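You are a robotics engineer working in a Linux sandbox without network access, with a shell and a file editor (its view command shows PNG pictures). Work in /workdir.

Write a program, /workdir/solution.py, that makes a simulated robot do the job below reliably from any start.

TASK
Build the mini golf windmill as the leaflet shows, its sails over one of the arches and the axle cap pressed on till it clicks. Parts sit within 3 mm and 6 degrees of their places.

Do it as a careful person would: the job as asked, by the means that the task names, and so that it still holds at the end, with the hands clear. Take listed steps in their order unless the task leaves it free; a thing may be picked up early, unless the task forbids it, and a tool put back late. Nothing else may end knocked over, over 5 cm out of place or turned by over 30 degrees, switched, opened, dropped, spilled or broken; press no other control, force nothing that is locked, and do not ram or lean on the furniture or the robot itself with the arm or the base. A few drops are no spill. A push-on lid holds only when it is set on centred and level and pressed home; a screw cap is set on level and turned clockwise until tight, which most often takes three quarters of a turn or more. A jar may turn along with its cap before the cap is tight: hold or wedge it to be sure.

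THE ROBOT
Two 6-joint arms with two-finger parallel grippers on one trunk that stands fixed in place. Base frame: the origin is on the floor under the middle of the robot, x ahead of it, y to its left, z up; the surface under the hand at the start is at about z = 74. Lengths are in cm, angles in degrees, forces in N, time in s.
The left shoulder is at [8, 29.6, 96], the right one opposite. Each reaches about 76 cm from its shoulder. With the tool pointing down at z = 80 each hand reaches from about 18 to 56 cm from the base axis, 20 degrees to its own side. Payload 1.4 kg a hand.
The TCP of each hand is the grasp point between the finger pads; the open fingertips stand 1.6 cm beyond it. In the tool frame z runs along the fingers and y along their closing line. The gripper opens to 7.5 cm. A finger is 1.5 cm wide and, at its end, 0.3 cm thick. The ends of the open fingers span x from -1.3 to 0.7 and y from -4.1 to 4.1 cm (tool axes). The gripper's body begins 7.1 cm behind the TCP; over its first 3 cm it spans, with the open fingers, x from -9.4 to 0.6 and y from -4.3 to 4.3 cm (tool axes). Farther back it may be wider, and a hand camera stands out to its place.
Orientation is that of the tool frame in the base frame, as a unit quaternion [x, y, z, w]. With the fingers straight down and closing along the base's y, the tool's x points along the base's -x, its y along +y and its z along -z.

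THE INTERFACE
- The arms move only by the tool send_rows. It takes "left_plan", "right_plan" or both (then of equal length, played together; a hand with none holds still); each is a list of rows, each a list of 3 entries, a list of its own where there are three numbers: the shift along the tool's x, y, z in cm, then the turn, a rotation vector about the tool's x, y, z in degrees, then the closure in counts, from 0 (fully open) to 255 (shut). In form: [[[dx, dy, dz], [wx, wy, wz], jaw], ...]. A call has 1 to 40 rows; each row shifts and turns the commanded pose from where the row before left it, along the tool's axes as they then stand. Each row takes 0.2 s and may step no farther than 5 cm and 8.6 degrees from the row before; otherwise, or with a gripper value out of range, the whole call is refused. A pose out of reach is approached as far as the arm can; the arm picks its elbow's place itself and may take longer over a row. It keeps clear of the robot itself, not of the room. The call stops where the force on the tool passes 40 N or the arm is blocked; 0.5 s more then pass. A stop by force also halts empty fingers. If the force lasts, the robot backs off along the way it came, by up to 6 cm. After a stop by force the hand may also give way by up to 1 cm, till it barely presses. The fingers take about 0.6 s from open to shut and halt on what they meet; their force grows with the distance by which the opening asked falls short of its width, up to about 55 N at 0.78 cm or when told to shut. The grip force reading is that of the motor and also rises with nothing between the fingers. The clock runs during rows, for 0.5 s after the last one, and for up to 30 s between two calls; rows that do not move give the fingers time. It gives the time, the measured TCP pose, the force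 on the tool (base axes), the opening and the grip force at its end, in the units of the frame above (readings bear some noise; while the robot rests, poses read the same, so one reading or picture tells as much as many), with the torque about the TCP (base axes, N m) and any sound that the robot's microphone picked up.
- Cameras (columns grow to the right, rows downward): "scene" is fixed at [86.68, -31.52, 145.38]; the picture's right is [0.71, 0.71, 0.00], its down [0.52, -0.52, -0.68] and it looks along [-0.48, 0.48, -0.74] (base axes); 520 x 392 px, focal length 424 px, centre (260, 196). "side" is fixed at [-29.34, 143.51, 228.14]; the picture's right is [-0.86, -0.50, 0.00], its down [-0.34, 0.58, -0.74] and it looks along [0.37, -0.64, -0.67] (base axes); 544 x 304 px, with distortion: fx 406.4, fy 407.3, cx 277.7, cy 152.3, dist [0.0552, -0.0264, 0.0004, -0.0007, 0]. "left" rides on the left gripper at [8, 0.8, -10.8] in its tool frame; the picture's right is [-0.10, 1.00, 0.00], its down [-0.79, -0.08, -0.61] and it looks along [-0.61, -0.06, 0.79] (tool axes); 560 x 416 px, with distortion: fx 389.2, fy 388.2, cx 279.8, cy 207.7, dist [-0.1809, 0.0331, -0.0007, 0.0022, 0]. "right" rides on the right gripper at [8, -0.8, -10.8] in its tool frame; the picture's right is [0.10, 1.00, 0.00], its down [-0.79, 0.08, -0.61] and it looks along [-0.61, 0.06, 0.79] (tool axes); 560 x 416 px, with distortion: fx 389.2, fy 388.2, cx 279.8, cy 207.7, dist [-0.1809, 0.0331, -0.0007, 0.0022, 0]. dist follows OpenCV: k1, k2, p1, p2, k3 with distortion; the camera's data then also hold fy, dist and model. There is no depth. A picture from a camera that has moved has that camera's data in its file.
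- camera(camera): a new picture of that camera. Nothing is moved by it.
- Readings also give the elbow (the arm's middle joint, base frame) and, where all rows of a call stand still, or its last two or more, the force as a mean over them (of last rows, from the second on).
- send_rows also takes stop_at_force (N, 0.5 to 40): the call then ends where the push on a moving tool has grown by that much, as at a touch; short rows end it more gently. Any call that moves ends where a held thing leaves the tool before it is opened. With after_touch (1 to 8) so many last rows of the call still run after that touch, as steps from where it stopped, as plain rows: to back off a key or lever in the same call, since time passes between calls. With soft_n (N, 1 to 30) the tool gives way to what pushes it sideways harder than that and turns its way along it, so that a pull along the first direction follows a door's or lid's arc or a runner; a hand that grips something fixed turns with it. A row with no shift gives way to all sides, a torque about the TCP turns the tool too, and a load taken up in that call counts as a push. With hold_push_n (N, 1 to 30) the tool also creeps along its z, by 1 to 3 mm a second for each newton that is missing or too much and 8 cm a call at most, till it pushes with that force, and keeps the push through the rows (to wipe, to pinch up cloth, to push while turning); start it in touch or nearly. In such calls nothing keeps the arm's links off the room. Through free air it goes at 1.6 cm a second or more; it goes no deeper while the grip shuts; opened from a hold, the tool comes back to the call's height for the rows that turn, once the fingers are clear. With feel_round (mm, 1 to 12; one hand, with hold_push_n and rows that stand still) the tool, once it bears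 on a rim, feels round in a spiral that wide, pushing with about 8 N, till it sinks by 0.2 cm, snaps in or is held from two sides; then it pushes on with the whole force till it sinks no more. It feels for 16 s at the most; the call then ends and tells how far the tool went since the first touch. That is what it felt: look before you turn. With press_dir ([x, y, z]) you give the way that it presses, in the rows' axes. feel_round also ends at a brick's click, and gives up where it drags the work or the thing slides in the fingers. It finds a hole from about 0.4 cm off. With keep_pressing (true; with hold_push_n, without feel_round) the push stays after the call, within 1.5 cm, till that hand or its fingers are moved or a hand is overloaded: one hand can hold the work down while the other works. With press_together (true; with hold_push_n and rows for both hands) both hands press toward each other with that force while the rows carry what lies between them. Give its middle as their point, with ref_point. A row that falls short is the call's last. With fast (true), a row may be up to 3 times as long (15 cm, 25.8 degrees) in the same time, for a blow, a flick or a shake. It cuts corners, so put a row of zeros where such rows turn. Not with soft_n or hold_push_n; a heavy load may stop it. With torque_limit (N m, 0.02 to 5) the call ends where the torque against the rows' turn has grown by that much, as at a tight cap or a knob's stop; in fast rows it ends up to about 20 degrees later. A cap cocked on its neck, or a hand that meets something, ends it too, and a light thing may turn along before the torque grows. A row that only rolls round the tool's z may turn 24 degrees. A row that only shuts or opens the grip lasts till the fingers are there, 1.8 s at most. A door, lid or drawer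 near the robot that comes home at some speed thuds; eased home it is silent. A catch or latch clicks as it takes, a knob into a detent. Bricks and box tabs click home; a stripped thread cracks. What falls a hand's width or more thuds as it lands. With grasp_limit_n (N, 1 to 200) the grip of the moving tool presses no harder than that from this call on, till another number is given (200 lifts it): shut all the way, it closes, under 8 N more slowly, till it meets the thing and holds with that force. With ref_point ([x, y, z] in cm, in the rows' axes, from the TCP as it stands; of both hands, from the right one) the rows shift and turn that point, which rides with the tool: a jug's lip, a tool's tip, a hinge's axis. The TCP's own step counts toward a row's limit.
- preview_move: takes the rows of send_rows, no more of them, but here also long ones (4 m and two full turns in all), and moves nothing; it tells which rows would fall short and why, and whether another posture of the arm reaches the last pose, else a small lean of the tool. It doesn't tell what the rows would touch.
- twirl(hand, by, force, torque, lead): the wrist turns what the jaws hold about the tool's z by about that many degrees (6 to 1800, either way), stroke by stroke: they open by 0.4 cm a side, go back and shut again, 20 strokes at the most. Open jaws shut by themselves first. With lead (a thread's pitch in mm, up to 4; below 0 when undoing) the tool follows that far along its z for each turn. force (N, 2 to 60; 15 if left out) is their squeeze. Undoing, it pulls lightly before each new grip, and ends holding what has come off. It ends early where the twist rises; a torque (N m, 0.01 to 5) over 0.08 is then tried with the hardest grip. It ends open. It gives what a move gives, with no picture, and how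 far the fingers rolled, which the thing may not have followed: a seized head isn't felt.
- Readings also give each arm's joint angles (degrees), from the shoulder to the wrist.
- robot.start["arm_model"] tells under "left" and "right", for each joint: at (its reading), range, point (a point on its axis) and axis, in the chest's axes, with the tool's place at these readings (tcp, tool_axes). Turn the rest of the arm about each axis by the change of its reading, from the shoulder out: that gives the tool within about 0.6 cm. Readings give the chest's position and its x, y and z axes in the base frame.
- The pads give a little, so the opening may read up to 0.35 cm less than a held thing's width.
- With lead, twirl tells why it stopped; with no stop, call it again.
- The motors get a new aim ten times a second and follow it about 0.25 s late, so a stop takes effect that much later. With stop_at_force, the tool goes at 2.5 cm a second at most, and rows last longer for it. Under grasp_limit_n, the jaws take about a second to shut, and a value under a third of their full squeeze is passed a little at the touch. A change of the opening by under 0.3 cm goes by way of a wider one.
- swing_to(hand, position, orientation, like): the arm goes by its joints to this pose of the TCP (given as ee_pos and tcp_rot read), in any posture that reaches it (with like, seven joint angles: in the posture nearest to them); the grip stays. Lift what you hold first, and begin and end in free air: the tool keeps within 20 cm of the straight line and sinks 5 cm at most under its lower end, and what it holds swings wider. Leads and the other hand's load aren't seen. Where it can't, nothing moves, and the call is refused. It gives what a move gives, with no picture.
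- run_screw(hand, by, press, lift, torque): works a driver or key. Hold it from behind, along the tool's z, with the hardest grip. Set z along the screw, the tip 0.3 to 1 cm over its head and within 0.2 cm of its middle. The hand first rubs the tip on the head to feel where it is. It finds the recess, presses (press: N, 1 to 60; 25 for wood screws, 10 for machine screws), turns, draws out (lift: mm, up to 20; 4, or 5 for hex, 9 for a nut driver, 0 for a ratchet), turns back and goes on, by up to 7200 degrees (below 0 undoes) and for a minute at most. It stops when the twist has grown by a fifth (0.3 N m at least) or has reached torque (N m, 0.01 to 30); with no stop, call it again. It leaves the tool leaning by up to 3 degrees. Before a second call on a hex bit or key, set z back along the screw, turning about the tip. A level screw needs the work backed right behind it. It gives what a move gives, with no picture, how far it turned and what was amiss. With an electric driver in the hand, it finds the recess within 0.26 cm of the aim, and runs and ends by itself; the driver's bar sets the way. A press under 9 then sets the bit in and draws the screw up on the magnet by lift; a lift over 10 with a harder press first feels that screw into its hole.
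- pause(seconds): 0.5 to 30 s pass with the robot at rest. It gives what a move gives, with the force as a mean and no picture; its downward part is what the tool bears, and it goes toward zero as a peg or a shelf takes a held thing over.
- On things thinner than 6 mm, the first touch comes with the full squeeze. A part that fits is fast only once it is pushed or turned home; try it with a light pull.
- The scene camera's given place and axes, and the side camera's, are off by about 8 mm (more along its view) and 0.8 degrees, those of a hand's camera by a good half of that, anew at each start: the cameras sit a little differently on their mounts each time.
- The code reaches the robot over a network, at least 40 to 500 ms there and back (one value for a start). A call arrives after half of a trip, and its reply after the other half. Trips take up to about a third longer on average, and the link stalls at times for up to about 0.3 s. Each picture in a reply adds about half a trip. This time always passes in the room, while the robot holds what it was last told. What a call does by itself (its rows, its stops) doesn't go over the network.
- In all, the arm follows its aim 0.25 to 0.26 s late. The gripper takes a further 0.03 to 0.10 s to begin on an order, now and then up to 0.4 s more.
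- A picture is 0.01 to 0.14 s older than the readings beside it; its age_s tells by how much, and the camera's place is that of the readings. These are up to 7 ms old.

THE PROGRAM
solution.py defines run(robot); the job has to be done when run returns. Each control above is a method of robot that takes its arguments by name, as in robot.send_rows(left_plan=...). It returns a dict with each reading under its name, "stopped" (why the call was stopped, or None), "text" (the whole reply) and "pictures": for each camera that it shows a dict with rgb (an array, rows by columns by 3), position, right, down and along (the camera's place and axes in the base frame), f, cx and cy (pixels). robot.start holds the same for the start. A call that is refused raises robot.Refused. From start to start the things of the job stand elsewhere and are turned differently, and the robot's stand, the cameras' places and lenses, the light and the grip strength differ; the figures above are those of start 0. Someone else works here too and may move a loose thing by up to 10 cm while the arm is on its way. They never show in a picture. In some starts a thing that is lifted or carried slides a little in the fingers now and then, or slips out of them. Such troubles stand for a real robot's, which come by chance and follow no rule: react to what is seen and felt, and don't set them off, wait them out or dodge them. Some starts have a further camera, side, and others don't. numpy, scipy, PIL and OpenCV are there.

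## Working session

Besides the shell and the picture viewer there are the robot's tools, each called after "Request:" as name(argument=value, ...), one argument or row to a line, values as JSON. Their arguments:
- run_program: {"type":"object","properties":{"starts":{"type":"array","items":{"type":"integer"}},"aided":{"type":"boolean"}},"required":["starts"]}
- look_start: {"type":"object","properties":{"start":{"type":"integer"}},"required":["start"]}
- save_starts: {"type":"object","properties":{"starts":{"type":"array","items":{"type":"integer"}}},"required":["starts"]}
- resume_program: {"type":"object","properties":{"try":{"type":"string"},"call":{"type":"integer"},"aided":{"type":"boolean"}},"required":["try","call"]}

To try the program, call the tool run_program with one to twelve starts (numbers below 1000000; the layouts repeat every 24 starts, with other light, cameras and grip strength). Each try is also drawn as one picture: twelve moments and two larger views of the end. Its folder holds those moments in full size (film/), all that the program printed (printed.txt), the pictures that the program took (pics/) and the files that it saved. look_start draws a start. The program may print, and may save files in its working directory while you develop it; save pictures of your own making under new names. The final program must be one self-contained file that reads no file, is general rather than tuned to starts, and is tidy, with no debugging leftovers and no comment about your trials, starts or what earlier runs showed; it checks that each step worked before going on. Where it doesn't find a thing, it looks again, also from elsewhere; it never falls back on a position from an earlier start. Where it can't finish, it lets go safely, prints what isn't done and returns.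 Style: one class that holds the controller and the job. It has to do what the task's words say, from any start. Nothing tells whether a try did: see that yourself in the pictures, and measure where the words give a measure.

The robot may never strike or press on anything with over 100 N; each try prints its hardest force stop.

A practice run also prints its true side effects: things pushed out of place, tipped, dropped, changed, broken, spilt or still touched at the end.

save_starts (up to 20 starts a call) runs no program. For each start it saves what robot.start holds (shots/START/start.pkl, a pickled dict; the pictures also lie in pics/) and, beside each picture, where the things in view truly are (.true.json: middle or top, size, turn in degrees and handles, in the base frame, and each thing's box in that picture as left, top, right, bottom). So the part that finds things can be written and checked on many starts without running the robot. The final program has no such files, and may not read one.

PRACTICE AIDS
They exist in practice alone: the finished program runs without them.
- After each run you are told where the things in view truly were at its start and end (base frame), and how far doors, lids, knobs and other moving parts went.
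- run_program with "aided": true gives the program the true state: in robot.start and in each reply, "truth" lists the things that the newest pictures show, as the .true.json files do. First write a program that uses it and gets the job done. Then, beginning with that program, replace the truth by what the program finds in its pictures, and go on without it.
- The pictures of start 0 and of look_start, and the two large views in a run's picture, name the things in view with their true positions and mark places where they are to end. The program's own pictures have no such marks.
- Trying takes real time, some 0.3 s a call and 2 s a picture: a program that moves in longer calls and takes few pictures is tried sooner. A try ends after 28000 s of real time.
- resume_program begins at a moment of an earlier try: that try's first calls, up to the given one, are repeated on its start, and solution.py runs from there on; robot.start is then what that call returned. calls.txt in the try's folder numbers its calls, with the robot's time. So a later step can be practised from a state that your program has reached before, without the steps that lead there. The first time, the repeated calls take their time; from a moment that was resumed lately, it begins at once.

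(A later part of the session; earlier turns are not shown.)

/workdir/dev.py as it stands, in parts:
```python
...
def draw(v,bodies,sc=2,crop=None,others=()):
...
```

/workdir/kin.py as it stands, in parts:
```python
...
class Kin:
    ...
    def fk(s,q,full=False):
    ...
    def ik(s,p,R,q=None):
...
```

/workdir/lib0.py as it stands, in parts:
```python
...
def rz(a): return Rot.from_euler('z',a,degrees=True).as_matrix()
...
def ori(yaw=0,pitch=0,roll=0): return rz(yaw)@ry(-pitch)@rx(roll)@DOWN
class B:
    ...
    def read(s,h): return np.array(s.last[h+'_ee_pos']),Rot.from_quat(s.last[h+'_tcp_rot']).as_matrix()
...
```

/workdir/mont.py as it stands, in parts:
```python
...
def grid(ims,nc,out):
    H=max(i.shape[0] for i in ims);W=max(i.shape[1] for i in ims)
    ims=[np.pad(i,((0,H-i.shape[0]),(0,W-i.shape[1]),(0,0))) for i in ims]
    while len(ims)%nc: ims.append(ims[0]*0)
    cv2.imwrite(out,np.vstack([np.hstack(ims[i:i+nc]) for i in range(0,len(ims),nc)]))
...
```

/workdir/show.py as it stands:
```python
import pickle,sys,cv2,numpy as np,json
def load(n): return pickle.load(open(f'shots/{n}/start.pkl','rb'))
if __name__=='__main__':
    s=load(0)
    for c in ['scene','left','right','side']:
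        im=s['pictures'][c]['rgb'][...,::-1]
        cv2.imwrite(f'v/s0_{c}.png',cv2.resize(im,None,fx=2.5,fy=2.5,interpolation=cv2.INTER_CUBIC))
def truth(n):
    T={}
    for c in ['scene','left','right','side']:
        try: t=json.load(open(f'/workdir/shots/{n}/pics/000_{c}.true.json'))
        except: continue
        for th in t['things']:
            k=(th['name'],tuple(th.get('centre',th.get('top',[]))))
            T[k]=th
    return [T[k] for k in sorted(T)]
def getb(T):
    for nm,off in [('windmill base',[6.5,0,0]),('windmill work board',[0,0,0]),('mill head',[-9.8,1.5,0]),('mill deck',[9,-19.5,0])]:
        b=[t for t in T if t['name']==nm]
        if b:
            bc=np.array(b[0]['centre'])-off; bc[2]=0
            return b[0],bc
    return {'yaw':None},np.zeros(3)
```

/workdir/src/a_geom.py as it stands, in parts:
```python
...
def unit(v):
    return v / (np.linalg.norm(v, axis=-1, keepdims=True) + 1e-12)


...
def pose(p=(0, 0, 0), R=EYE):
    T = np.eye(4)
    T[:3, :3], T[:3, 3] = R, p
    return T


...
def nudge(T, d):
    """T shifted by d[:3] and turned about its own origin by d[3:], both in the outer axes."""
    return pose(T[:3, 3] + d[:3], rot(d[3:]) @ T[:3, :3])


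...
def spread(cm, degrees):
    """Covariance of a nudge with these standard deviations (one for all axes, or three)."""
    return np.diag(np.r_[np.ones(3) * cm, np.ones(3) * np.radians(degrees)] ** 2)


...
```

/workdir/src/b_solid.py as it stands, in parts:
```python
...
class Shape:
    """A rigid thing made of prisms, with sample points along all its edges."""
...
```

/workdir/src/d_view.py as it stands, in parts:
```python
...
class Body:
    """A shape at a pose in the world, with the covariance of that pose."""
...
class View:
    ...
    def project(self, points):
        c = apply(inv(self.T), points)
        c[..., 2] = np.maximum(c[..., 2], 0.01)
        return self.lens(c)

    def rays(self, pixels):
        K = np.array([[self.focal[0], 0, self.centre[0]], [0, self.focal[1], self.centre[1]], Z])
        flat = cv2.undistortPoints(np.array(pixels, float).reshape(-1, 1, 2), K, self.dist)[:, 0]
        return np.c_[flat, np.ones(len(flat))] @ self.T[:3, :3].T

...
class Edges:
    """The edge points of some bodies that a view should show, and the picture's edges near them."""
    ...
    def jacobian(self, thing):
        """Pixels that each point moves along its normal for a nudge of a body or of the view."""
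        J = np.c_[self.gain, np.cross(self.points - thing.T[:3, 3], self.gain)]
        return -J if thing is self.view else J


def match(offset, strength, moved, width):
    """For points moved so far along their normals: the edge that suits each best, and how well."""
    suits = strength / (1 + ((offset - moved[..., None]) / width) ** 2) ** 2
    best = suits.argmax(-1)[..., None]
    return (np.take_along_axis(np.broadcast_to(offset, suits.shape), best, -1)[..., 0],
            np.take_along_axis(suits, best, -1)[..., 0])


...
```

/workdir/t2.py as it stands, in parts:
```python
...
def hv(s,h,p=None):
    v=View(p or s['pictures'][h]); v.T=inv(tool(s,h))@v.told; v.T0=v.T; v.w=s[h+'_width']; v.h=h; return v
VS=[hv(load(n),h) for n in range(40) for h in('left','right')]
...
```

View /workdir/v/a.png

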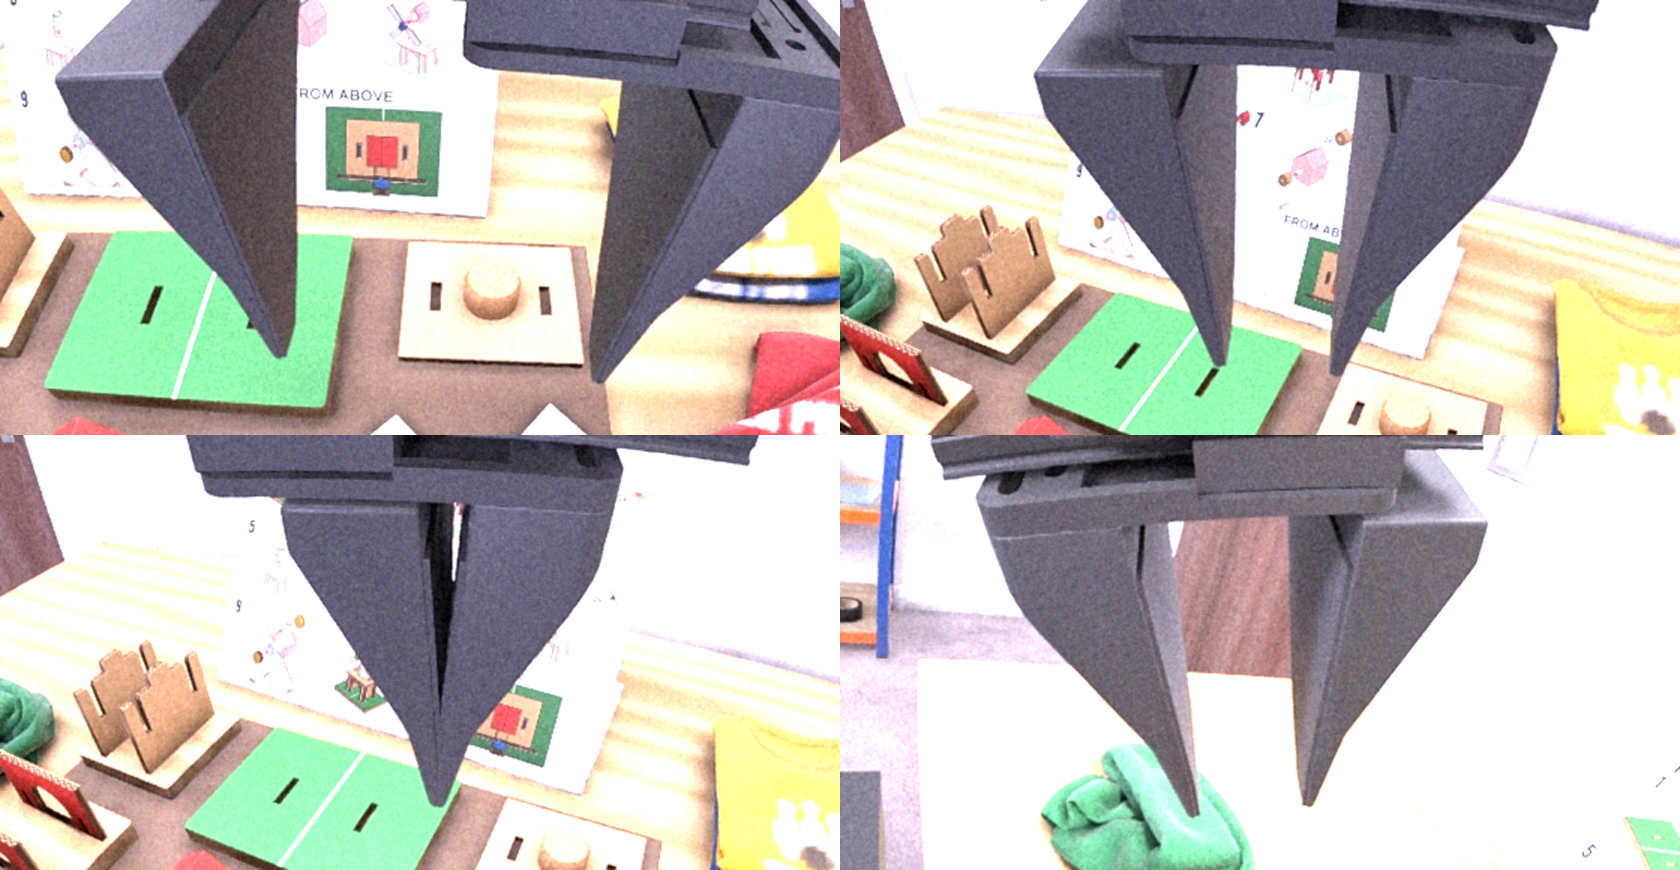

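```bash
cd /workdir && cat >> src/b_solid.py <<'E'
class Wire:
    """Lines on the outline of a thing that lies on the side of `inside`. It hides nothing."""

    def __init__(self, corners, inside, colour, facing):
        corners = np.array(corners, float)
        self.edges = np.array([(a, b, facing, -facing, inside - a, inside - a)
                               for a, b in zip(corners, corners[1:])])
        self.colours = np.full((len(self.edges), 2), COLOUR_INDEX[colour])
        self.only_outline = np.zeros(len(self.edges), bool)

    @staticmethod
    def hides(points, eye):
        return np.zeros(len(points), bool)


E
sed -i '/^v=VS\[0\]/,$d' t2.py; cat > t3.py <<'E'
exec(open('t2.py').read())
def un(p,k): return np.array([559,415])-((np.array(p,float)-[[0,0],[840,0],[0,435]][k]+.5)/1.5-.5)
obs=[ # finger sign, 3 views
(1,[(295,325),(1231,333),None]),(1,[(286,357),(1226,364),None]),(1,[(277,356),(1216,364),(433,805)]),(1,[(208,279),(1178,285),(406,727)]),(1,[(71,113),(1041,112),(284,548)]),(1,[(56,77),(1034,73),(282,509)]),
(-1,[(590,350),(1330,342),None]),(-1,[(592,380),(1331,375),None]),(-1,[(602,381),(1341,375),(446,805)]),(-1,[(663,314),(1380,299),(471,728)]),(-1,[None,(1522,148),(592,570)]),(-1,[None,(1550,85),(613,512)])]
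W=[VS[11],VS[83],VS[82]];G=[]
for sg,px in obs:
    r=least_squares(lambda p:np.concatenate([W[k].project((p+[0,W[k].w/2,0])*[1,sg,1])-un(px[k],k) for k in range(3) if px[k]]),[0,0,0]);G.append(r.x);print(r.x,np.abs(r.fun).max().round(1))
def hit(v,px,y):
    d=v.rays(px)[0];o=v.T[:3,3];return o+d*(y-o[1])/d[1]
a=hit(W[0],un((297,60),0),3.75+.3)-[0,3.75,0];b=hit(W[0],un((620,90),0),-3.75-.3)*[1,-1,1]-[0,3.75,0]
G=np.array([[a]+G[:6],[b]+G[6:]])
def fingers(G,h,w):
    s=1 if h=='right' else -1
    return Shape([Wire((G[k]+[0,w/2,0])*[1,sg,1],(np.array([-.3,.5,-3])+[0,w/2,0])*[1,sg,1],'finger',unit(X-Z)) for k,sg in((0,s),(1,-s))],.15)
for v in VS:
    v.cov=spread(.4,.4);v.sc=fit(v,[v],[Body('f',fingers(G,v.h,v.w),pose())],[])[0]
print(np.array([v.sc for v in VS]))
for it in range(8):
    n=42+6*80;H=np.zeros((n,n));g=np.zeros(n);H[:42,:42]=np.eye(42)*300;res=[]
    for i,v in enumerate(VS):
        j=i if i<80 else 10+(v.h=='right'); v.T=VS[j].T
        sh=fingers(G,v.h,v.w);e=Edges(v,[Body('f',sh,pose())],[],6);aim,su=match(e.offset,e.strength,np.zeros(len(e.points)),max(1.2,4-it*.7));w=su*e.weight*4
        J=np.zeros((len(w),n));J[:,42+6*j:48+6*j]=e.jacobian(v)
        for r,(ed,t,gn) in enumerate(zip(sh.edge[e.index],sh.share[e.index,0],e.gain)):
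            k,c=divmod(ed,6);sg=(1 if v.h=='right' else -1)*(1-2*k);gn=gn*[1,sg,1]
            J[r,k*21+c*3:][:3]=gn*(1-t);J[r,k*21+c*3+3:][:3]=gn*t
        H+=(J.T*w)@J;g+=(J.T*w)@aim;res.append(aim[su>.3]);v.sc=(su>.2).mean()
        if i<80:
            I=np.linalg.inv(spread(.3,.3));H[42+6*j:48+6*j,42+6*j:48+6*j]+=I;g[42+6*j:48+6*j]+=I@gap(v.T0,v.T)
    Hs=H.copy()
    for c in range(3):
        m=np.zeros(42);m[c::3]=1;Hs[:42,:42]-=299.9*np.outer(m,m)/14
    d=np.linalg.solve(Hs,g);G=G+d[:42].reshape(2,7,3)
    for j in range(80): VS[j].T=nudge(VS[j].T,d[42+6*j:48+6*j])
print(np.concatenate(res).std(),np.array([v.sc for v in VS]));print(G.round(2).tolist())
D=np.array([gap(v.T,v.T0) for v in VS[:80]]);D[:,3:]*=57.3
for h in range(2): print(D[h::2].mean(0),D[h::2].std(0),np.abs(D[h::2]).max(0))
print((D[:,:3]@VS[0].T0[:3,:3]).std(0)); print(np.std([v.T0[:3,3] for v in VS[:80:2]],0))
grid([draw(v,[Body('f',fingers(G,v.h,v.w),pose())],1.3,[0,130,560,416]) for v in (VS[0],VS[83],VS[82],VS[7])],2,'v/a.png')
E
python3 t3.py | tail -n +3
```

```text
[-0.58 -0.53  1.13] 0.6
[ 0.41 -0.53  1.1 ] 0.0
[ 0.61 -0.38  0.83] 1.5
[ 1.25  0.08 -2.74] 0.7
[ 0.42  2.06 -5.84] 2.6
[ 0.54  1.93 -6.61] 2.5
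[-0.43  0.5   0.98] 0.4
[0.26 0.59 1.34] 1.4
[0.47 0.75 1.02] 1.3
[ 0.78  1.13 -2.23] 1.7
[ 1.34  2.47 -6.38] 0.9
[ 1.29  2.56 -7.28] 1.6
[0.66 0.66 0.39 0.69 0.65 0.8  0.67 0.7  0.58 0.78 0.77 0.81 0.67 0.74 0.56 0.7  0.6  0.18 0.63 0.5  0.74 0.79 0.71 0.72 0.63 0.74 0.6  0.72 0.79 0.78 0.69 0.77 0.63
 0.65 0.71 0.67 0.67 0.77 0.74 0.71 0.72 0.66 0.71 0.77 0.68 0.65 0.79 0.78 0.67 0.62 0.57 0.65 0.72 0.75 0.57 0.56 0.54 0.7  0.49 0.56 0.79 0.8  0.67 0.62 0.74 0.67
 0.71 0.72 0.58 0.57 0.63 0.58 0.53 0.64 0.69 0.76 0.77 0.78 0.8  0.78 0.89 0.73 0.8  0.78]
0.27390140431194676 [0.92 0.93 0.54 0.93 0.97 0.97 0.94 0.98 0.93 0.94 0.82 0.96 0.95 0.97 0.83 0.93 0.8  0.16 0.91 0.5  0.97 0.98 0.95 0.94 0.92 0.97 0.95 0.92 0.98 0.97 0.94 0.98 0.85
 0.93 0.94 0.94 0.95 0.94 0.99 0.94 0.95 0.94 0.95 0.94 0.94 0.96 0.96 0.95 0.96 0.93 0.8  0.94 0.96 0.96 0.8  0.8  0.82 0.95 0.69 0.87 0.99 0.95 0.96 0.89 0.97 0.94
 0.96 0.94 0.71 0.8  0.92 0.88 0.61 0.81 0.9  0.97 0.97 0.96 0.89 0.98 0.62 0.42 0.51 0.47]
[[[-6.31, 0.55, -3.04], [-0.84, -0.06, 1.54], [0.55, -0.11, 1.5], [0.72, 0.1, 1.39], [0.83, 0.51, -1.48], [0.83, 2.23, -5.59], [0.68, 2.38, -6.17]], [[-3.88, 0.12, -3.76], [-0.7, 0.09, 1.11], [0.68, 0.09, 1.27], [0.89, 0.29, 1.09], [0.9, 0.76, -1.57], [1.15, 2.25, -5.79], [1.37, 2.26, -6.93]]]
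[-0.04  0.09 -0.07 -0.03 -0.03 -0.03] [0.39 0.21 0.45 0.28 0.27 0.32] [0.82 0.58 1.13 0.64 0.82 0.67]
[ 0.04 -0.1   0.07 -0.    0.03  0.02] [0.43 0.25 0.48 0.37 0.3  0.33] [0.93 0.56 1.08 0.91 0.66 0.76]
[0.25 0.27 0.56]
[0.05 0.04 0.02]
```

View /workdir/v/a.png

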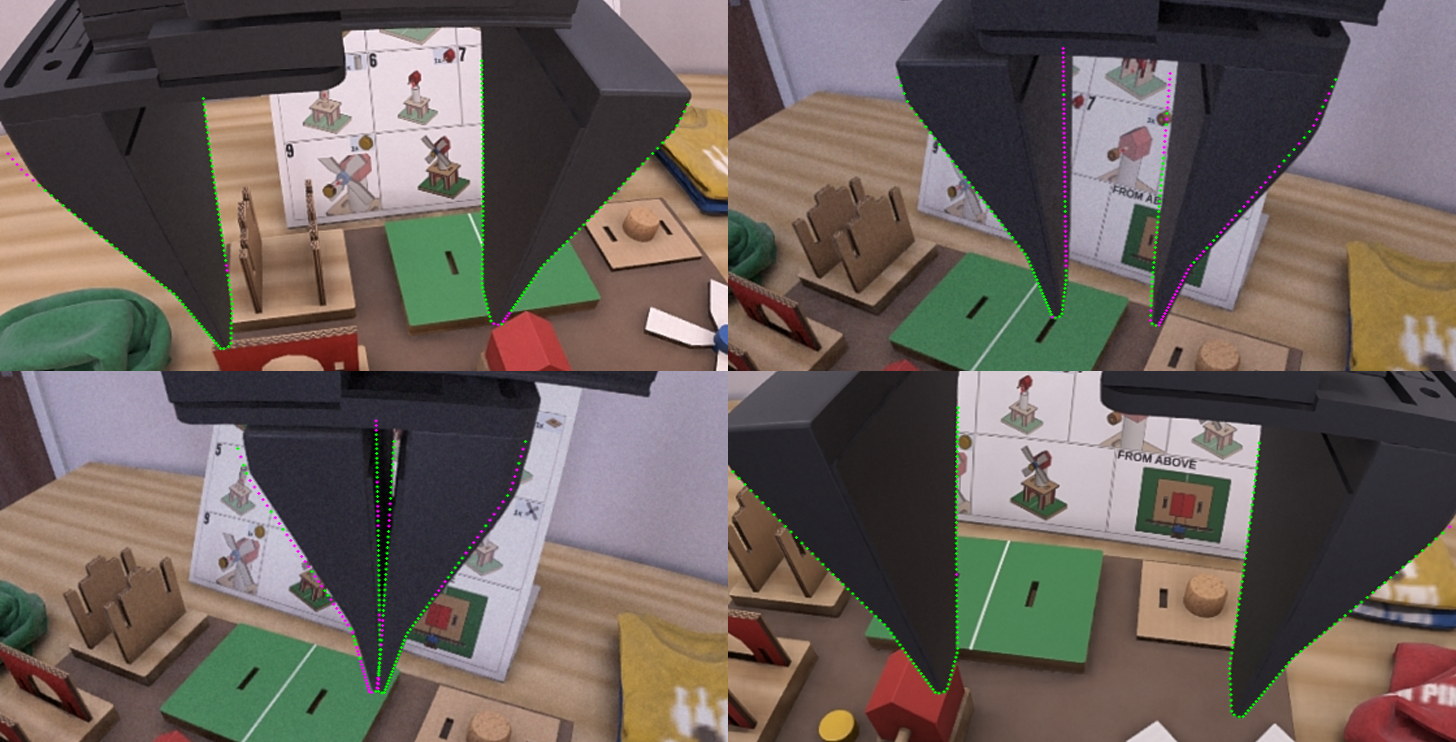

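```bash
cd /workdir && cat > body.py <<'E'
def lookpose(T,yaw,pitch,d,ang=21):
    R=ori(yaw,pitch); v=np.array([-np.sin(np.radians(ang)),0,np.cos(np.radians(ang))])
    return np.array(T)-R@(v*d+[8,0,-10.8]),R
class J:
    def __init__(s,robot):
        s.r=robot;s.last=robot.start;s.K={h:Kin(robot.start,h) for h in('left','right')}
        s.q={h:s.rq(h) for h in s.K};s.jaw={h:0 for h in s.K};s.log=[]
    def rq(s,h): return np.array(s.last[h+'_joint angles'])[Kin.IDX]
    def rows(s,h,qs):
        rows=[];p0,R0=s.K[h].fk(s.q[h])
        for q in qs:
            p,R=s.K[h].fk(q);rows.append([(R0.T@(p-p0)).tolist(),np.degrees(Rot.from_matrix(R0.T@R).as_rotvec()).tolist(),s.jaw[h]]);p0,R0=p,R
        return rows
    def send(s,h,qs,tag='',**kw):
        for i in range(0,len(qs),40):
            s.last=s.r.send_rows(**{h+'_plan':s.rows(h,qs[i:i+40])},**kw);s.q[h]=qs[i:i+40][-1]
        s.log.append((tag,h,np.array(qs),{k:v for k,v in s.last.items() if k not in('pictures','truth')}))
    def go(s,h,q,rest=0,tag='go',**kw):
        q0=s.q[h];n=int(np.ceil(np.linalg.norm(q-q0)/4.3))+1
        s.send(h,[q0+(q-q0)*(i+1)/n for i in range(n)]+[q]*rest,tag,**kw)
    def snap(s,c,name):
        r=s.r.camera(camera=c)
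        pickle.dump(dict(r,last={k:v for k,v in s.last.items() if k!='pictures'}),open(f'{name}.pkl','wb'))
def run(robot):
    b=J(robot);K=b.K
    O=np.array([t for t in robot.start['truth'] if t['name']=='mill head'][0]['centre'])-[-9.8,1.5,4.9]
    pickle.dump((O,robot.start),open('start.pkl','wb'))
    rng=np.random.default_rng(int(O[0]*7+O[1]+100))
    park={h:K[h].ik([30,38*sg,100],ori(0,10))[0] for h,sg in(('left',1),('right',-1))}
    for h in K: b.go(h,park[h])
    for h,sg in(('left',1),('right',-1)):
        q0=K[h].ik(O+[-4,12*sg,20],ori(-20*sg,25))[0];b.go(h,q0,2)
        for j in(0,170,255):
            b.jaw[h]=j;b.go(h,q0,3);b.snap(h,f'f_{h}{j}')
        for d in list(np.arange(0,3.1,.5))+list(np.arange(2.75,.9,-.25))+[0,-1,-2,-3]+list(np.arange(-2.75,-.9,.25))+[0]: b.send(h,[q0+d*np.array([1,1,-1,1,1,1])],'sweep')
        for per in(1,2):
          for d in(3,-3):
            b.send(h,[q0+d*np.array([1,1,-1,1,1,1])],'off')
            b.send(h,[q0+a*(-1)**i*np.array([.7,.7,-1,1,1,1]) for i,a in enumerate(np.linspace(1.6,0,12)) for _ in range(per)],'dither%d'%per)
        n=0
        while n<14:
            p,R=lookpose(O+[rng.uniform(-8,10),rng.uniform(-10,22)*sg,2],rng.uniform(-95,50)*sg,rng.uniform(-5,55),rng.uniform(28,42))
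            R=R@rz(rng.uniform(-25,25))
            q,m=K[h].ik(p,R)
            if m<10 or p[2]<90 or (p+R@[8,0,-10.8])[0]<22 or min(K[h].fk(b.q[h]+(q-b.q[h])*t)[0][2] for t in(.25,.5,.75))<89: continue
            b.go(h,q,2);b.snap(h,f'p_{h}{n:02d}');n+=1
        b.go(h,park[h])
    pickle.dump(b.log,open('log.pkl','wb'))
    h='right'
    print(robot.preview_move(right_plan=[[[0,0,0],[0,0,0],0]])['text'][:600])
    print(robot.preview_move(right_plan=[[[0,0,-1],[0,0,0],0],[[17,0,14],[0,0,0],0]])['text'][:700])
E
(cat lib0.py; tail -n +2 kin.py; cat body.py) > solution.py
```

```text
(no output)
```

Request:
run_program(
  starts=[9,7,12],
  aided=true,
)

```text
start 9: the program ran to its end; ended at 274 s after 150 calls; force stops 0; side effects: none; picture: runs/005_start9/film.png
truly, at the start (base frame, cm): plain mill wall middle [52.0, 22.0, 80.0], turned 0.0 degrees; arched mill wall middle [33.5, 19.0, 78.7], turned -90.0 degrees; plain mill wall middle [52.0, 16.0, 80.0], turned 0.0 degrees; arched mill wall middle [39.5, 19.0, 78.7], turned -90.0 degrees; mill deck middle [53.0, -20.5, 76.0], turned -90.0 degrees; tower tube middle [35.5, 8.5, 79.1], turned -90.0 degrees; mill head middle [34.2, 0.5, 78.9], turned -90.0 degrees; cork spacer middle [26.8, -0.9, 74.8], turned 179.0 degrees; sail cross middle [34.7, -19.6, 75.5], turned -90.0 degrees; yellow axle cap middle [39.4, -7.4, 75.2], turned -135.0 degrees; green long-sleeved shirt middle [43.1, 40.1, 76.6], its own corners (two of the hem, then the upper outer ends) [[38.5, 39.5, 74.3], [38.0, 43.9, 74.1], [45.6, 46.2, 75.6], [51.0, 36.5, 74.4]], the middle of its top edge [46.4, 49.9, 74.2], 17% lying open; windmill base middle [50.5, -1.0, 75.5], turned -90.0 degrees; windmill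 work board middle [44.0, -1.0, 75.5], turned -90.0 degrees; red t-shirt middle [40.2, -43.0, 76.2], its own corners (two of the hem, then the upper outer ends) [[35.1, -45.4, 74.3], [40.6, -42.4, 74.2], [43.4, -49.2, 74.1], [35.8, -31.5, 74.1]], the middle of its top edge [44.7, -39.5, 74.2], 22% lying open
truly, at the end (base frame, cm): plain mill wall middle [52.0, 22.0, 80.0], turned 0.0 degrees; arched mill wall middle [33.5, 19.0, 78.7], turned -90.0 degrees; plain mill wall middle [52.0, 16.0, 80.0], turned 0.0 degrees; arched mill wall middle [39.5, 19.0, 78.7], turned -90.0 degrees; mill deck middle [53.0, -20.5, 76.0], turned -90.0 degrees; tower tube middle [35.5, 8.5, 79.1], turned -90.0 degrees; mill head middle [34.2, 0.5, 78.9], turned -90.0 degrees; cork spacer middle [26.8, -0.9, 74.8], turned 179.0 degrees; sail cross middle [34.7, -19.6, 75.5], turned -90.0 degrees; yellow axle cap middle [39.4, -7.4, 75.2], turned -135.0 degrees; red t-shirt middle [40.2, -43.0, 76.2], its own corners (two of the hem, then the upper outer ends) [[35.1, -45.4, 74.3], [40.6, -42.4, 74.2], [43.4, -49.2, 74.1], [35.8, -31.5, 74.1]], the middle of its top edge [44.7, -39.5, 74.2], 22% lying open; green long-sleeved shirt middle [43.1, 40.1, 76.6], its own corners (two of the hem, then the upper outer ends) [[38.5, 39.5, 74.3], [38.0, 43.9, 74.1], [45.6, 46.2, 75.6], [51.0, 36.5, 74.4]], the middle of its top edge [46.4, 49.9, 74.2], 17% lying open; folded t-shirt middle [66.1, -40.0, 77.1], turned -89.0 degrees; windmill work board middle [44.0, -1.0, 75.5], turned -90.0 degrees; folded t-shirt middle [66.0, -40.9, 75.0], turned -91.0 degrees
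every row is in reach
right hand would fall short: row 2 (row 2: the arm would meet the robot's body; short by 2.5 cm and 0.0 degrees; no clear posture reaches the last pose from here)

start 7: the program ran to its end; ended at 286 s after 148 calls; force stops 0; side effects: none; picture: runs/005_start7/film.png
truly, at the start (base frame, cm): plain mill wall middle [57.0, 17.0, 80.0], turned 0.0 degrees; arched mill wall middle [38.5, 14.0, 78.7], turned -90.0 degrees; plain mill wall middle [57.0, 11.0, 80.0], turned 0.0 degrees; arched mill wall middle [44.5, 14.0, 78.7], turned -90.0 degrees; mill deck middle [58.0, -25.5, 76.0], turned -90.0 degrees; tower tube middle [37.0, -10.7, 79.1], turned 2.0 degrees; mill head middle [39.2, -4.5, 78.9], turned -90.0 degrees; cork spacer middle [43.8, -11.5, 75.4], turned -161.0 degrees; sail cross middle [42.5, -25.0, 75.5], turned -90.0 degrees; yellow axle cap middle [31.6, -29.7, 74.6], turned -83.0 degrees; windmill work board middle [49.0, -6.0, 75.5], turned -90.0 degrees; red t-shirt middle [45.2, -48.0, 76.2], its own corners (two of the hem, then the upper outer ends) [[40.1, -50.4, 74.3], [45.6, -47.4, 74.2], [48.4, -54.2, 74.1], [40.8, -36.5, 74.1]], the middle of its top edge [49.7, -44.5, 74.2], 22% lying open; windmill base middle [55.5, -6.0, 75.5], turned -90.0 degrees; green long-sleeved shirt middle [48.1, 35.1, 76.6], its own corners (two of the hem, then the upper outer ends) [[43.5, 34.5, 74.3], [43.0, 38.9, 74.1], [50.6, 41.2, 75.6], [56.0, 31.5, 74.4]], the middle of its top edge [51.4, 44.9, 74.2], 17% lying open
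truly, at the end (base frame, cm): plain mill wall middle [57.0, 17.0, 80.0], turned 0.0 degrees; arched mill wall middle [38.5, 14.0, 78.7], turned -90.0 degrees; plain mill wall middle [57.0, 11.0, 80.0], turned 0.0 degrees; arched mill wall middle [44.5, 14.0, 78.7], turned -90.0 degrees; mill deck middle [58.0, -25.5, 76.0], turned -90.0 degrees; tower tube middle [37.0, -10.7, 79.1], turned 2.0 degrees; mill head middle [39.2, -4.5, 78.9], turned -90.0 degrees; cork spacer middle [43.8, -11.5, 75.4], turned -161.0 degrees; sail cross middle [42.5, -25.0, 75.5], turned -90.0 degrees; yellow axle cap middle [31.6, -29.7, 74.6], turned -83.0 degrees; red t-shirt middle [45.2, -48.0, 76.2], its own corners (two of the hem, then the upper outer ends) [[40.1, -50.4, 74.3], [45.6, -47.4, 74.2], [48.4, -54.2, 74.1], [40.8, -36.5, 74.1]], the middle of its top edge [49.7, -44.5, 74.2], 22% lying open; green long-sleeved shirt middle [48.1, 35.1, 76.6], its own corners (two of the hem, then the upper outer ends) [[43.5, 34.5, 74.3], [43.0, 38.9, 74.1], [50.6, 41.2, 75.6], [56.0, 31.5, 74.4]], the middle of its top edge [51.4, 44.9, 74.2], 17% lying open
every row is in reach
right hand would fall short: row 2 (row 2: the arm would meet the robot's body; short by 2.2 cm and 0.0 degrees; no clear posture reaches the last pose from here)

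start 12: the program ran to its end; ended at 261 s after 150 calls; force stops 0; side effects: none; picture: runs/005_start12/film.png
truly, at the start (base frame, cm): plain mill wall middle [42.0, 32.0, 80.0], turned 0.0 degrees; arched mill wall middle [23.5, 29.0, 78.7], turned -90.0 degrees; plain mill wall middle [42.0, 26.0, 80.0], turned 0.0 degrees; arched mill wall middle [29.5, 29.0, 78.7], turned -90.0 degrees; mill deck middle [43.0, -10.5, 76.0], turned -90.0 degrees; tower tube middle [23.3, 17.8, 79.1], turned 51.0 degrees; mill head middle [24.2, 10.5, 78.9], turned -90.0 degrees; cork spacer middle [17.2, 17.1, 74.8], turned 174.0 degrees; sail cross middle [27.5, -10.0, 75.5], turned -90.0 degrees; yellow axle cap middle [20.2, 5.0, 75.2], turned 109.0 degrees; windmill base middle [40.5, 9.0, 75.5], turned -90.0 degrees; windmill work board middle [34.0, 9.0, 75.5], turned -90.0 degrees; red t-shirt middle [30.2, -33.0, 76.2], its own corners (two of the hem, then the upper outer ends) [[25.1, -35.3, 74.3], [30.6, -32.4, 74.2], [33.4, -39.2, 74.1], [25.8, -21.5, 74.1]], the middle of its top edge [34.7, -29.5, 74.2], 22% lying open; green long-sleeved shirt middle [33.1, 50.1, 76.6], its own corners (two of the hem, then the upper outer ends) [[28.5, 49.5, 74.3], [28.0, 53.9, 74.1], [35.6, 56.2, 75.6], [41.0, 46.5, 74.4]], the middle of its top edge [36.4, 59.9, 74.2], 17% lying open; windmill leaflet middle [63.9, 10.4, 87.3], turned -97.0 degrees; folded t-shirt middle [56.1, -30.0, 77.1], turned -89.0 degrees
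truly, at the end (base frame, cm): plain mill wall middle [42.0, 32.0, 80.0], turned 0.0 degrees; arched mill wall middle [23.5, 29.0, 78.7], turned -90.0 degrees; plain mill wall middle [42.0, 26.0, 80.0], turned 0.0 degrees; arched mill wall middle [29.5, 29.0, 78.7], turned -90.0 degrees; mill deck middle [43.0, -10.5, 76.0], turned -90.0 degrees; tower tube middle [23.3, 17.8, 79.1], turned 51.0 degrees; mill head middle [24.2, 10.5, 78.9], turned -90.0 degrees; cork spacer middle [17.2, 17.1, 74.8], turned 174.0 degrees; sail cross middle [27.5, -10.0, 75.5], turned -90.0 degrees; yellow axle cap middle [20.2, 5.0, 75.2], turned 109.0 degrees; red t-shirt middle [30.2, -33.0, 76.2], its own corners (two of the hem, then the upper outer ends) [[25.1, -35.3, 74.3], [30.6, -32.4, 74.2], [33.4, -39.2, 74.1], [25.8, -21.5, 74.1]], the middle of its top edge [34.7, -29.5, 74.2], 22% lying open; green long-sleeved shirt middle [33.1, 50.1, 76.6], its own corners (two of the hem, then the upper outer ends) [[28.5, 49.5, 74.3], [28.0, 53.9, 74.1], [35.6, 56.2, 75.6], [41.0, 46.5, 74.4]], the middle of its top edge [36.4, 59.9, 74.2], 17% lying open; windmill work board middle [34.0, 9.0, 75.5], turned -90.0 degrees; folded t-shirt middle [56.1, -30.0, 77.1], turned -89.0 degrees; folded t-shirt middle [56.0, -30.8, 75.0], turned -91.0 degrees; windmill base middle [40.5, 9.0, 75.5], turned -90.0 degrees
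every row is in reach
right hand would fall short: row 2 (row 2: the arm would meet the robot's body; short by 2.5 cm and 0.0 degrees; no clear posture reaches the last pose from here)
```

```bash
cd /workdir && python3 - <<'E'
from kin import *
np.set_printoptions(precision=2,suppress=True,linewidth=170)
for n in(9,7,12):
    L=pickle.load(open(f'runs/005_start{n}/log.pkl','rb'))
    for h in('left','right'):
        E=lambda tag:np.array([np.array(r[h+'_joint angles'])[Kin.IDX]-qs[-1] for t,hh,qs,r in L if t==tag and hh==h])
        S=E('sweep');lo=S[3:7].mean(0);hi=S[15:19].mean(0);mid=(lo+hi)/2
        print(n,h,'mid',mid,'half',np.abs(hi-lo)/2)
        if n==9 and h=='left': print((S-mid).T.round(1))
        print('  dith',np.abs(E('dither1')-mid).max(0),np.abs(E('dither2')-mid).max(0),' last go',E('go')[-1])
    print(set(l[:110] for t,hh,qs,r in L for l in r['text'].split('\n') if not l.startswith(('t:','left_','right_','chest','left joints','right joints'))), set(k for *_,r in L for k in r if not k.startswith(('left_','right_'))))
E
```

```text
9 left mid [-0.05  0.01  0.12 -0.02 -0.01 -0.03] half [0.1  0.26 0.21 0.79 0.61 0.59]
[[-0.  -0.1 -0.2 -0.1 -0.  -0.2 -0.1  0.1  0.1 -0.  -0.   0.   0.1  0.1  0.2  0.1  0.1 -0.   0.2 -0.  -0.   0.  -0.  -0.3 -0.1 -0.3  0.2 -0.1]
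 [-0.2 -0.2 -0.5 -0.4 -0.4 -0.1 -0.3 -0.   0.2  0.4  0.5  0.5  0.6  0.3  0.3  0.2  0.2  0.4  0.1 -0.1 -0.2 -0.4 -0.2 -0.4  0.  -0.2 -0.3 -0.3]
 [-0.1  0.1  0.4  0.3  0.3  0.   0.1 -0.1 -0.5 -0.4 -0.6 -0.5 -0.7 -0.2 -0.4 -0.2 -0.2 -0.6  0.   0.3  0.   0.3  0.1  0.4 -0.3 -0.   0.   0.1]
 [ 0.3 -0.2 -0.7 -0.8 -0.8 -0.7 -0.8 -0.5 -0.1  0.1  0.4  0.6  0.9  0.5  0.8  0.7  0.8  1.   0.7  0.2 -0.  -0.3 -0.5 -0.8 -0.4 -0.5 -0.5 -0.8]
 [-0.4 -0.7 -0.7 -0.6 -0.6 -0.7 -0.6 -0.3 -0.1  0.1  0.3  0.4  0.5  0.5  0.6  0.7  0.7  0.4  0.6  0.3  0.1 -0.1 -0.4 -0.6 -0.7 -0.8 -0.4 -0.7]
 [-0.4 -0.7 -0.5 -0.6 -0.6 -0.5 -0.6 -0.4 -0.1  0.   0.3  0.5  0.7  0.3  0.4  0.6  0.7  0.5  0.6  0.1 -0.  -0.3 -0.4 -0.6 -0.6 -0.8 -0.5 -0.5]]
  dith [0.1  0.04 0.24 0.51 0.29 0.29] [0.1  0.14 0.16 0.31 0.11 0.01]  last go [ 0.29 -0.04  0.57  0.12 -0.61 -0.88]
9 right mid [ 0.1  -0.08  0.02  0.23  0.01  0.11] half [0.17 0.34 0.24 0.69 0.6  0.62]
  dith [0.15 0.06 0.21 0.61 0.02 0.22] [0.15 0.26 0.31 0.51 0.07 0.12]  last go [ 0.31  0.15 -0.14  0.54  0.48  1.08]
set() {'stopped', 'chest position', "right joints allow a turn about the tool's z of", 'text', 't', "left joints allow a turn about the tool's z of", 'chest axes'}
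7 left mid [ 0.08  0.03 -0.04  0.13  0.06  0.16] half [0.11 0.34 0.24 0.7  0.61 0.66]
  dith [0.11 0.16 0.01 0.3  0.11 0.36] [0.11 0.26 0.11 0.3  0.09 0.16]  last go [-0.04 -0.2  -0.07 -0.09  0.28  0.51]
7 right mid [-0.21 -0.   -0.01  0.05 -0.13 -0.02] half [0.1  0.31 0.32 0.84 0.67 0.54]
  dith [0.07 0.19 0.05 0.41 0.35 0.24] [0.02 0.39 0.25 0.11 0.15 0.14]  last go [ 0.25  0.99 -0.66 -0.68  0.69  1.11]
set() {'stopped', 'chest position', "right joints allow a turn about the tool's z of", 'text', 't', "left joints allow a turn about the tool's z of", 'chest axes'}
12 left mid [ 0.08 -0.09  0.14 -0.02  0.08  0.1 ] half [0.05 0.14 0.2  0.79 0.49 0.55]
  dith [0.22 0.19 0.3  0.39 0.26 0.35] [0.02 0.49 0.4  0.09 0.16 0.05]  last go [-0.01 -0.13  0.1   0.37 -0.11 -0.87]
12 right mid [-0.01  0.11  0.06  0.07  0.06 -0.01] half [0.16 0.1  0.09 0.55 0.57 0.64]
  dith [0.06 0.23 0.51 0.42 0.08 0.21] [0.06 0.23 0.41 0.13 0.17 0.21]  last go [ 0.12 -0.43  0.71  0.28 -0.32 -0.72]
set() {'stopped', 'chest position', "right joints allow a turn about the tool's z of", 'text', 't', "left joints allow a turn about the tool's z of", 'chest axes'}
```

```bash
cd /workdir && cat > t3.py <<'E'
exec(open('t2.py').read())
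own=list(range(80))+[10,10,11,11]
for n in(9,7,12):
    for h in('left','right'):
        for j in(0,170,255):
            r=pickle.load(open(f'runs/005_start{n}/f_{h}{j}.pkl','rb'));VS.append(hv(r['last'],h,r['pictures'][h]));own.append(2*n+(h=='right'))
G=np.array([[[-5.5,.5,-3.7],[-.7,0,1.3],[.6,0,1.4],[.8,.2,1.25],[.87,.63,-1.55],[.83,2.23,-5.59],[.68,2.38,-6.17]],[[-4.8,.45,-3.2],[-.7,0,1.3],[.6,0,1.4],[.8,.2,1.25],[.87,.63,-1.55],[1.15,2.25,-5.79],[1.37,2.26,-6.6]]])
def fingers(G,h,w):
    s=1 if h=='right' else -1
    return Shape([Wire((G[k]+[0,w/2,0])*[1,sg,1],(np.array([-.3,.5,-3])+[0,w/2,0])*[1,sg,1],'finger',unit(X-Z)) for k,sg in((0,s),(1,-s))],.15)
for rnd in range(4):
  for j in range(80):
    v=VS[max(i for i in range(len(VS)) if own[i]==j and VS[i].w>7)];v.T=VS[j].T0
    v.cov=spread(.45,.35);VS[j].sc=fit(v,[v],[Body('f',fingers(G,v.h,v.w),pose())],[])[0];VS[j].T=v.T
  for it in range(7):
    n=42+6*80;H=np.zeros((n,n));g=np.zeros(n);H[:42,:42]=np.eye(42)*300;res=[]
    for i,v in enumerate(VS):
        j=own[i]; v.T=VS[j].T
        sh=fingers(G,v.h,v.w);e=Edges(v,[Body('f',sh,pose())],[],12);aim,su=match(e.offset,e.strength,np.zeros(len(e.points)),max(1.3,(12 if i>=80 else 5)*.6**it));w=su*e.weight*(2 if i<80 else 8)
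        if v.w<1: w=w*(sh.edge[e.index]%6>1)
        J=np.zeros((len(w),n));J[:,42+6*j:48+6*j]=e.jacobian(v)
        for r,(ed,t,gn) in enumerate(zip(sh.edge[e.index],sh.share[e.index,0],e.gain)):
            k,c=divmod(ed,6);sg=(1 if v.h=='right' else -1)*(1-2*k);gn=gn*[1,sg,1]
            J[r,k*21+c*3:][:3]=gn*(1-t);J[r,k*21+c*3+3:][:3]=gn*t
        H+=(J.T*w)@J;g+=(J.T*w)@aim;res.append(aim[su>.3]);v.sc=(su>.2).mean()
        if i<80:
            I=np.linalg.inv(spread(.3,.3));H[42+6*j:48+6*j,42+6*j:48+6*j]+=I;g[42+6*j:48+6*j]+=I@gap(v.T0,v.T)
    for c in range(3):
        m=np.zeros(42);m[c::3]=1;H[:42,:42]-=299.9*np.outer(m,m)/14
    for a in range(3,15):
        m=np.zeros(n);m[a]=1;m[a+21]=-1;H+=3e4*np.outer(m,m);g-=3e4*m*(G.flat[a]-G.flat[a+21])
    d=np.linalg.solve(H,g);G=G+d[:42].reshape(2,7,3)
    for j in range(80): VS[j].T=nudge(VS[j].T,d[42+6*j:48+6*j])
print(np.concatenate(res).std(),np.array([v.sc for v in VS[80:]]),np.sort([v.sc for v in VS[:80]])[::8]);print(G.round(2).tolist())
D=np.array([gap(v.T,v.T0) for v in VS[:80]]);D[:,3:]*=57.3
for h in range(2): print(D[h::2].mean(0),D[h::2].std(0),np.abs(D[h::2]).max(0))
print((D[:,:3]@VS[0].T0[:3,:3]).std(0))
pickle.dump((G,[v.T for v in VS[:80]],[v.T0 for v in VS[:80]]),open('fing.pkl','wb'))
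grid([draw(v,[Body('f',fingers(G,v.h,v.w),pose())],1,[0,130,560,416]) for v in VS[84:90]],3,'v/a.png')
E
python3 t3.py | tail -n +3
```

```text
0.31070207610708117 [0.7  0.96 0.55 0.92 0.99 0.5  0.51 0.94 0.45 0.41 0.96 0.42 0.4  0.97 0.46 0.58 0.96 0.58 0.51 0.99 0.61 0.6 ] [0.57 0.84 0.91 0.95 0.97 0.98 0.98 0.99 0.99 1.  ]
[[[-5.24, 0.23, -4.04], [-0.71, -0.03, 1.12], [0.55, 0.03, 1.54], [0.86, 0.16, 1.15], [0.89, 0.62, -1.56], [0.91, 2.31, -5.66], [0.87, 2.35, -6.23]], [[-4.71, 0.19, -3.36], [-0.71, -0.04, 1.12], [0.55, 0.02, 1.54], [0.86, 0.17, 1.15], [0.89, 0.63, -1.56], [0.82, 2.23, -5.22], [0.68, 2.34, -6.75]]]
[-0.04 -0.06 -0.07 -0.05  0.   -0.03] [0.41 0.22 0.45 0.24 0.2  0.22] [0.86 0.65 1.12 0.62 0.51 0.48]
[ 0.04  0.02  0.07  0.02 -0.    0.03] [0.44 0.33 0.52 0.29 0.28 0.22] [0.97 1.05 1.4  0.82 0.54 0.58]
[0.29 0.29 0.58]
```

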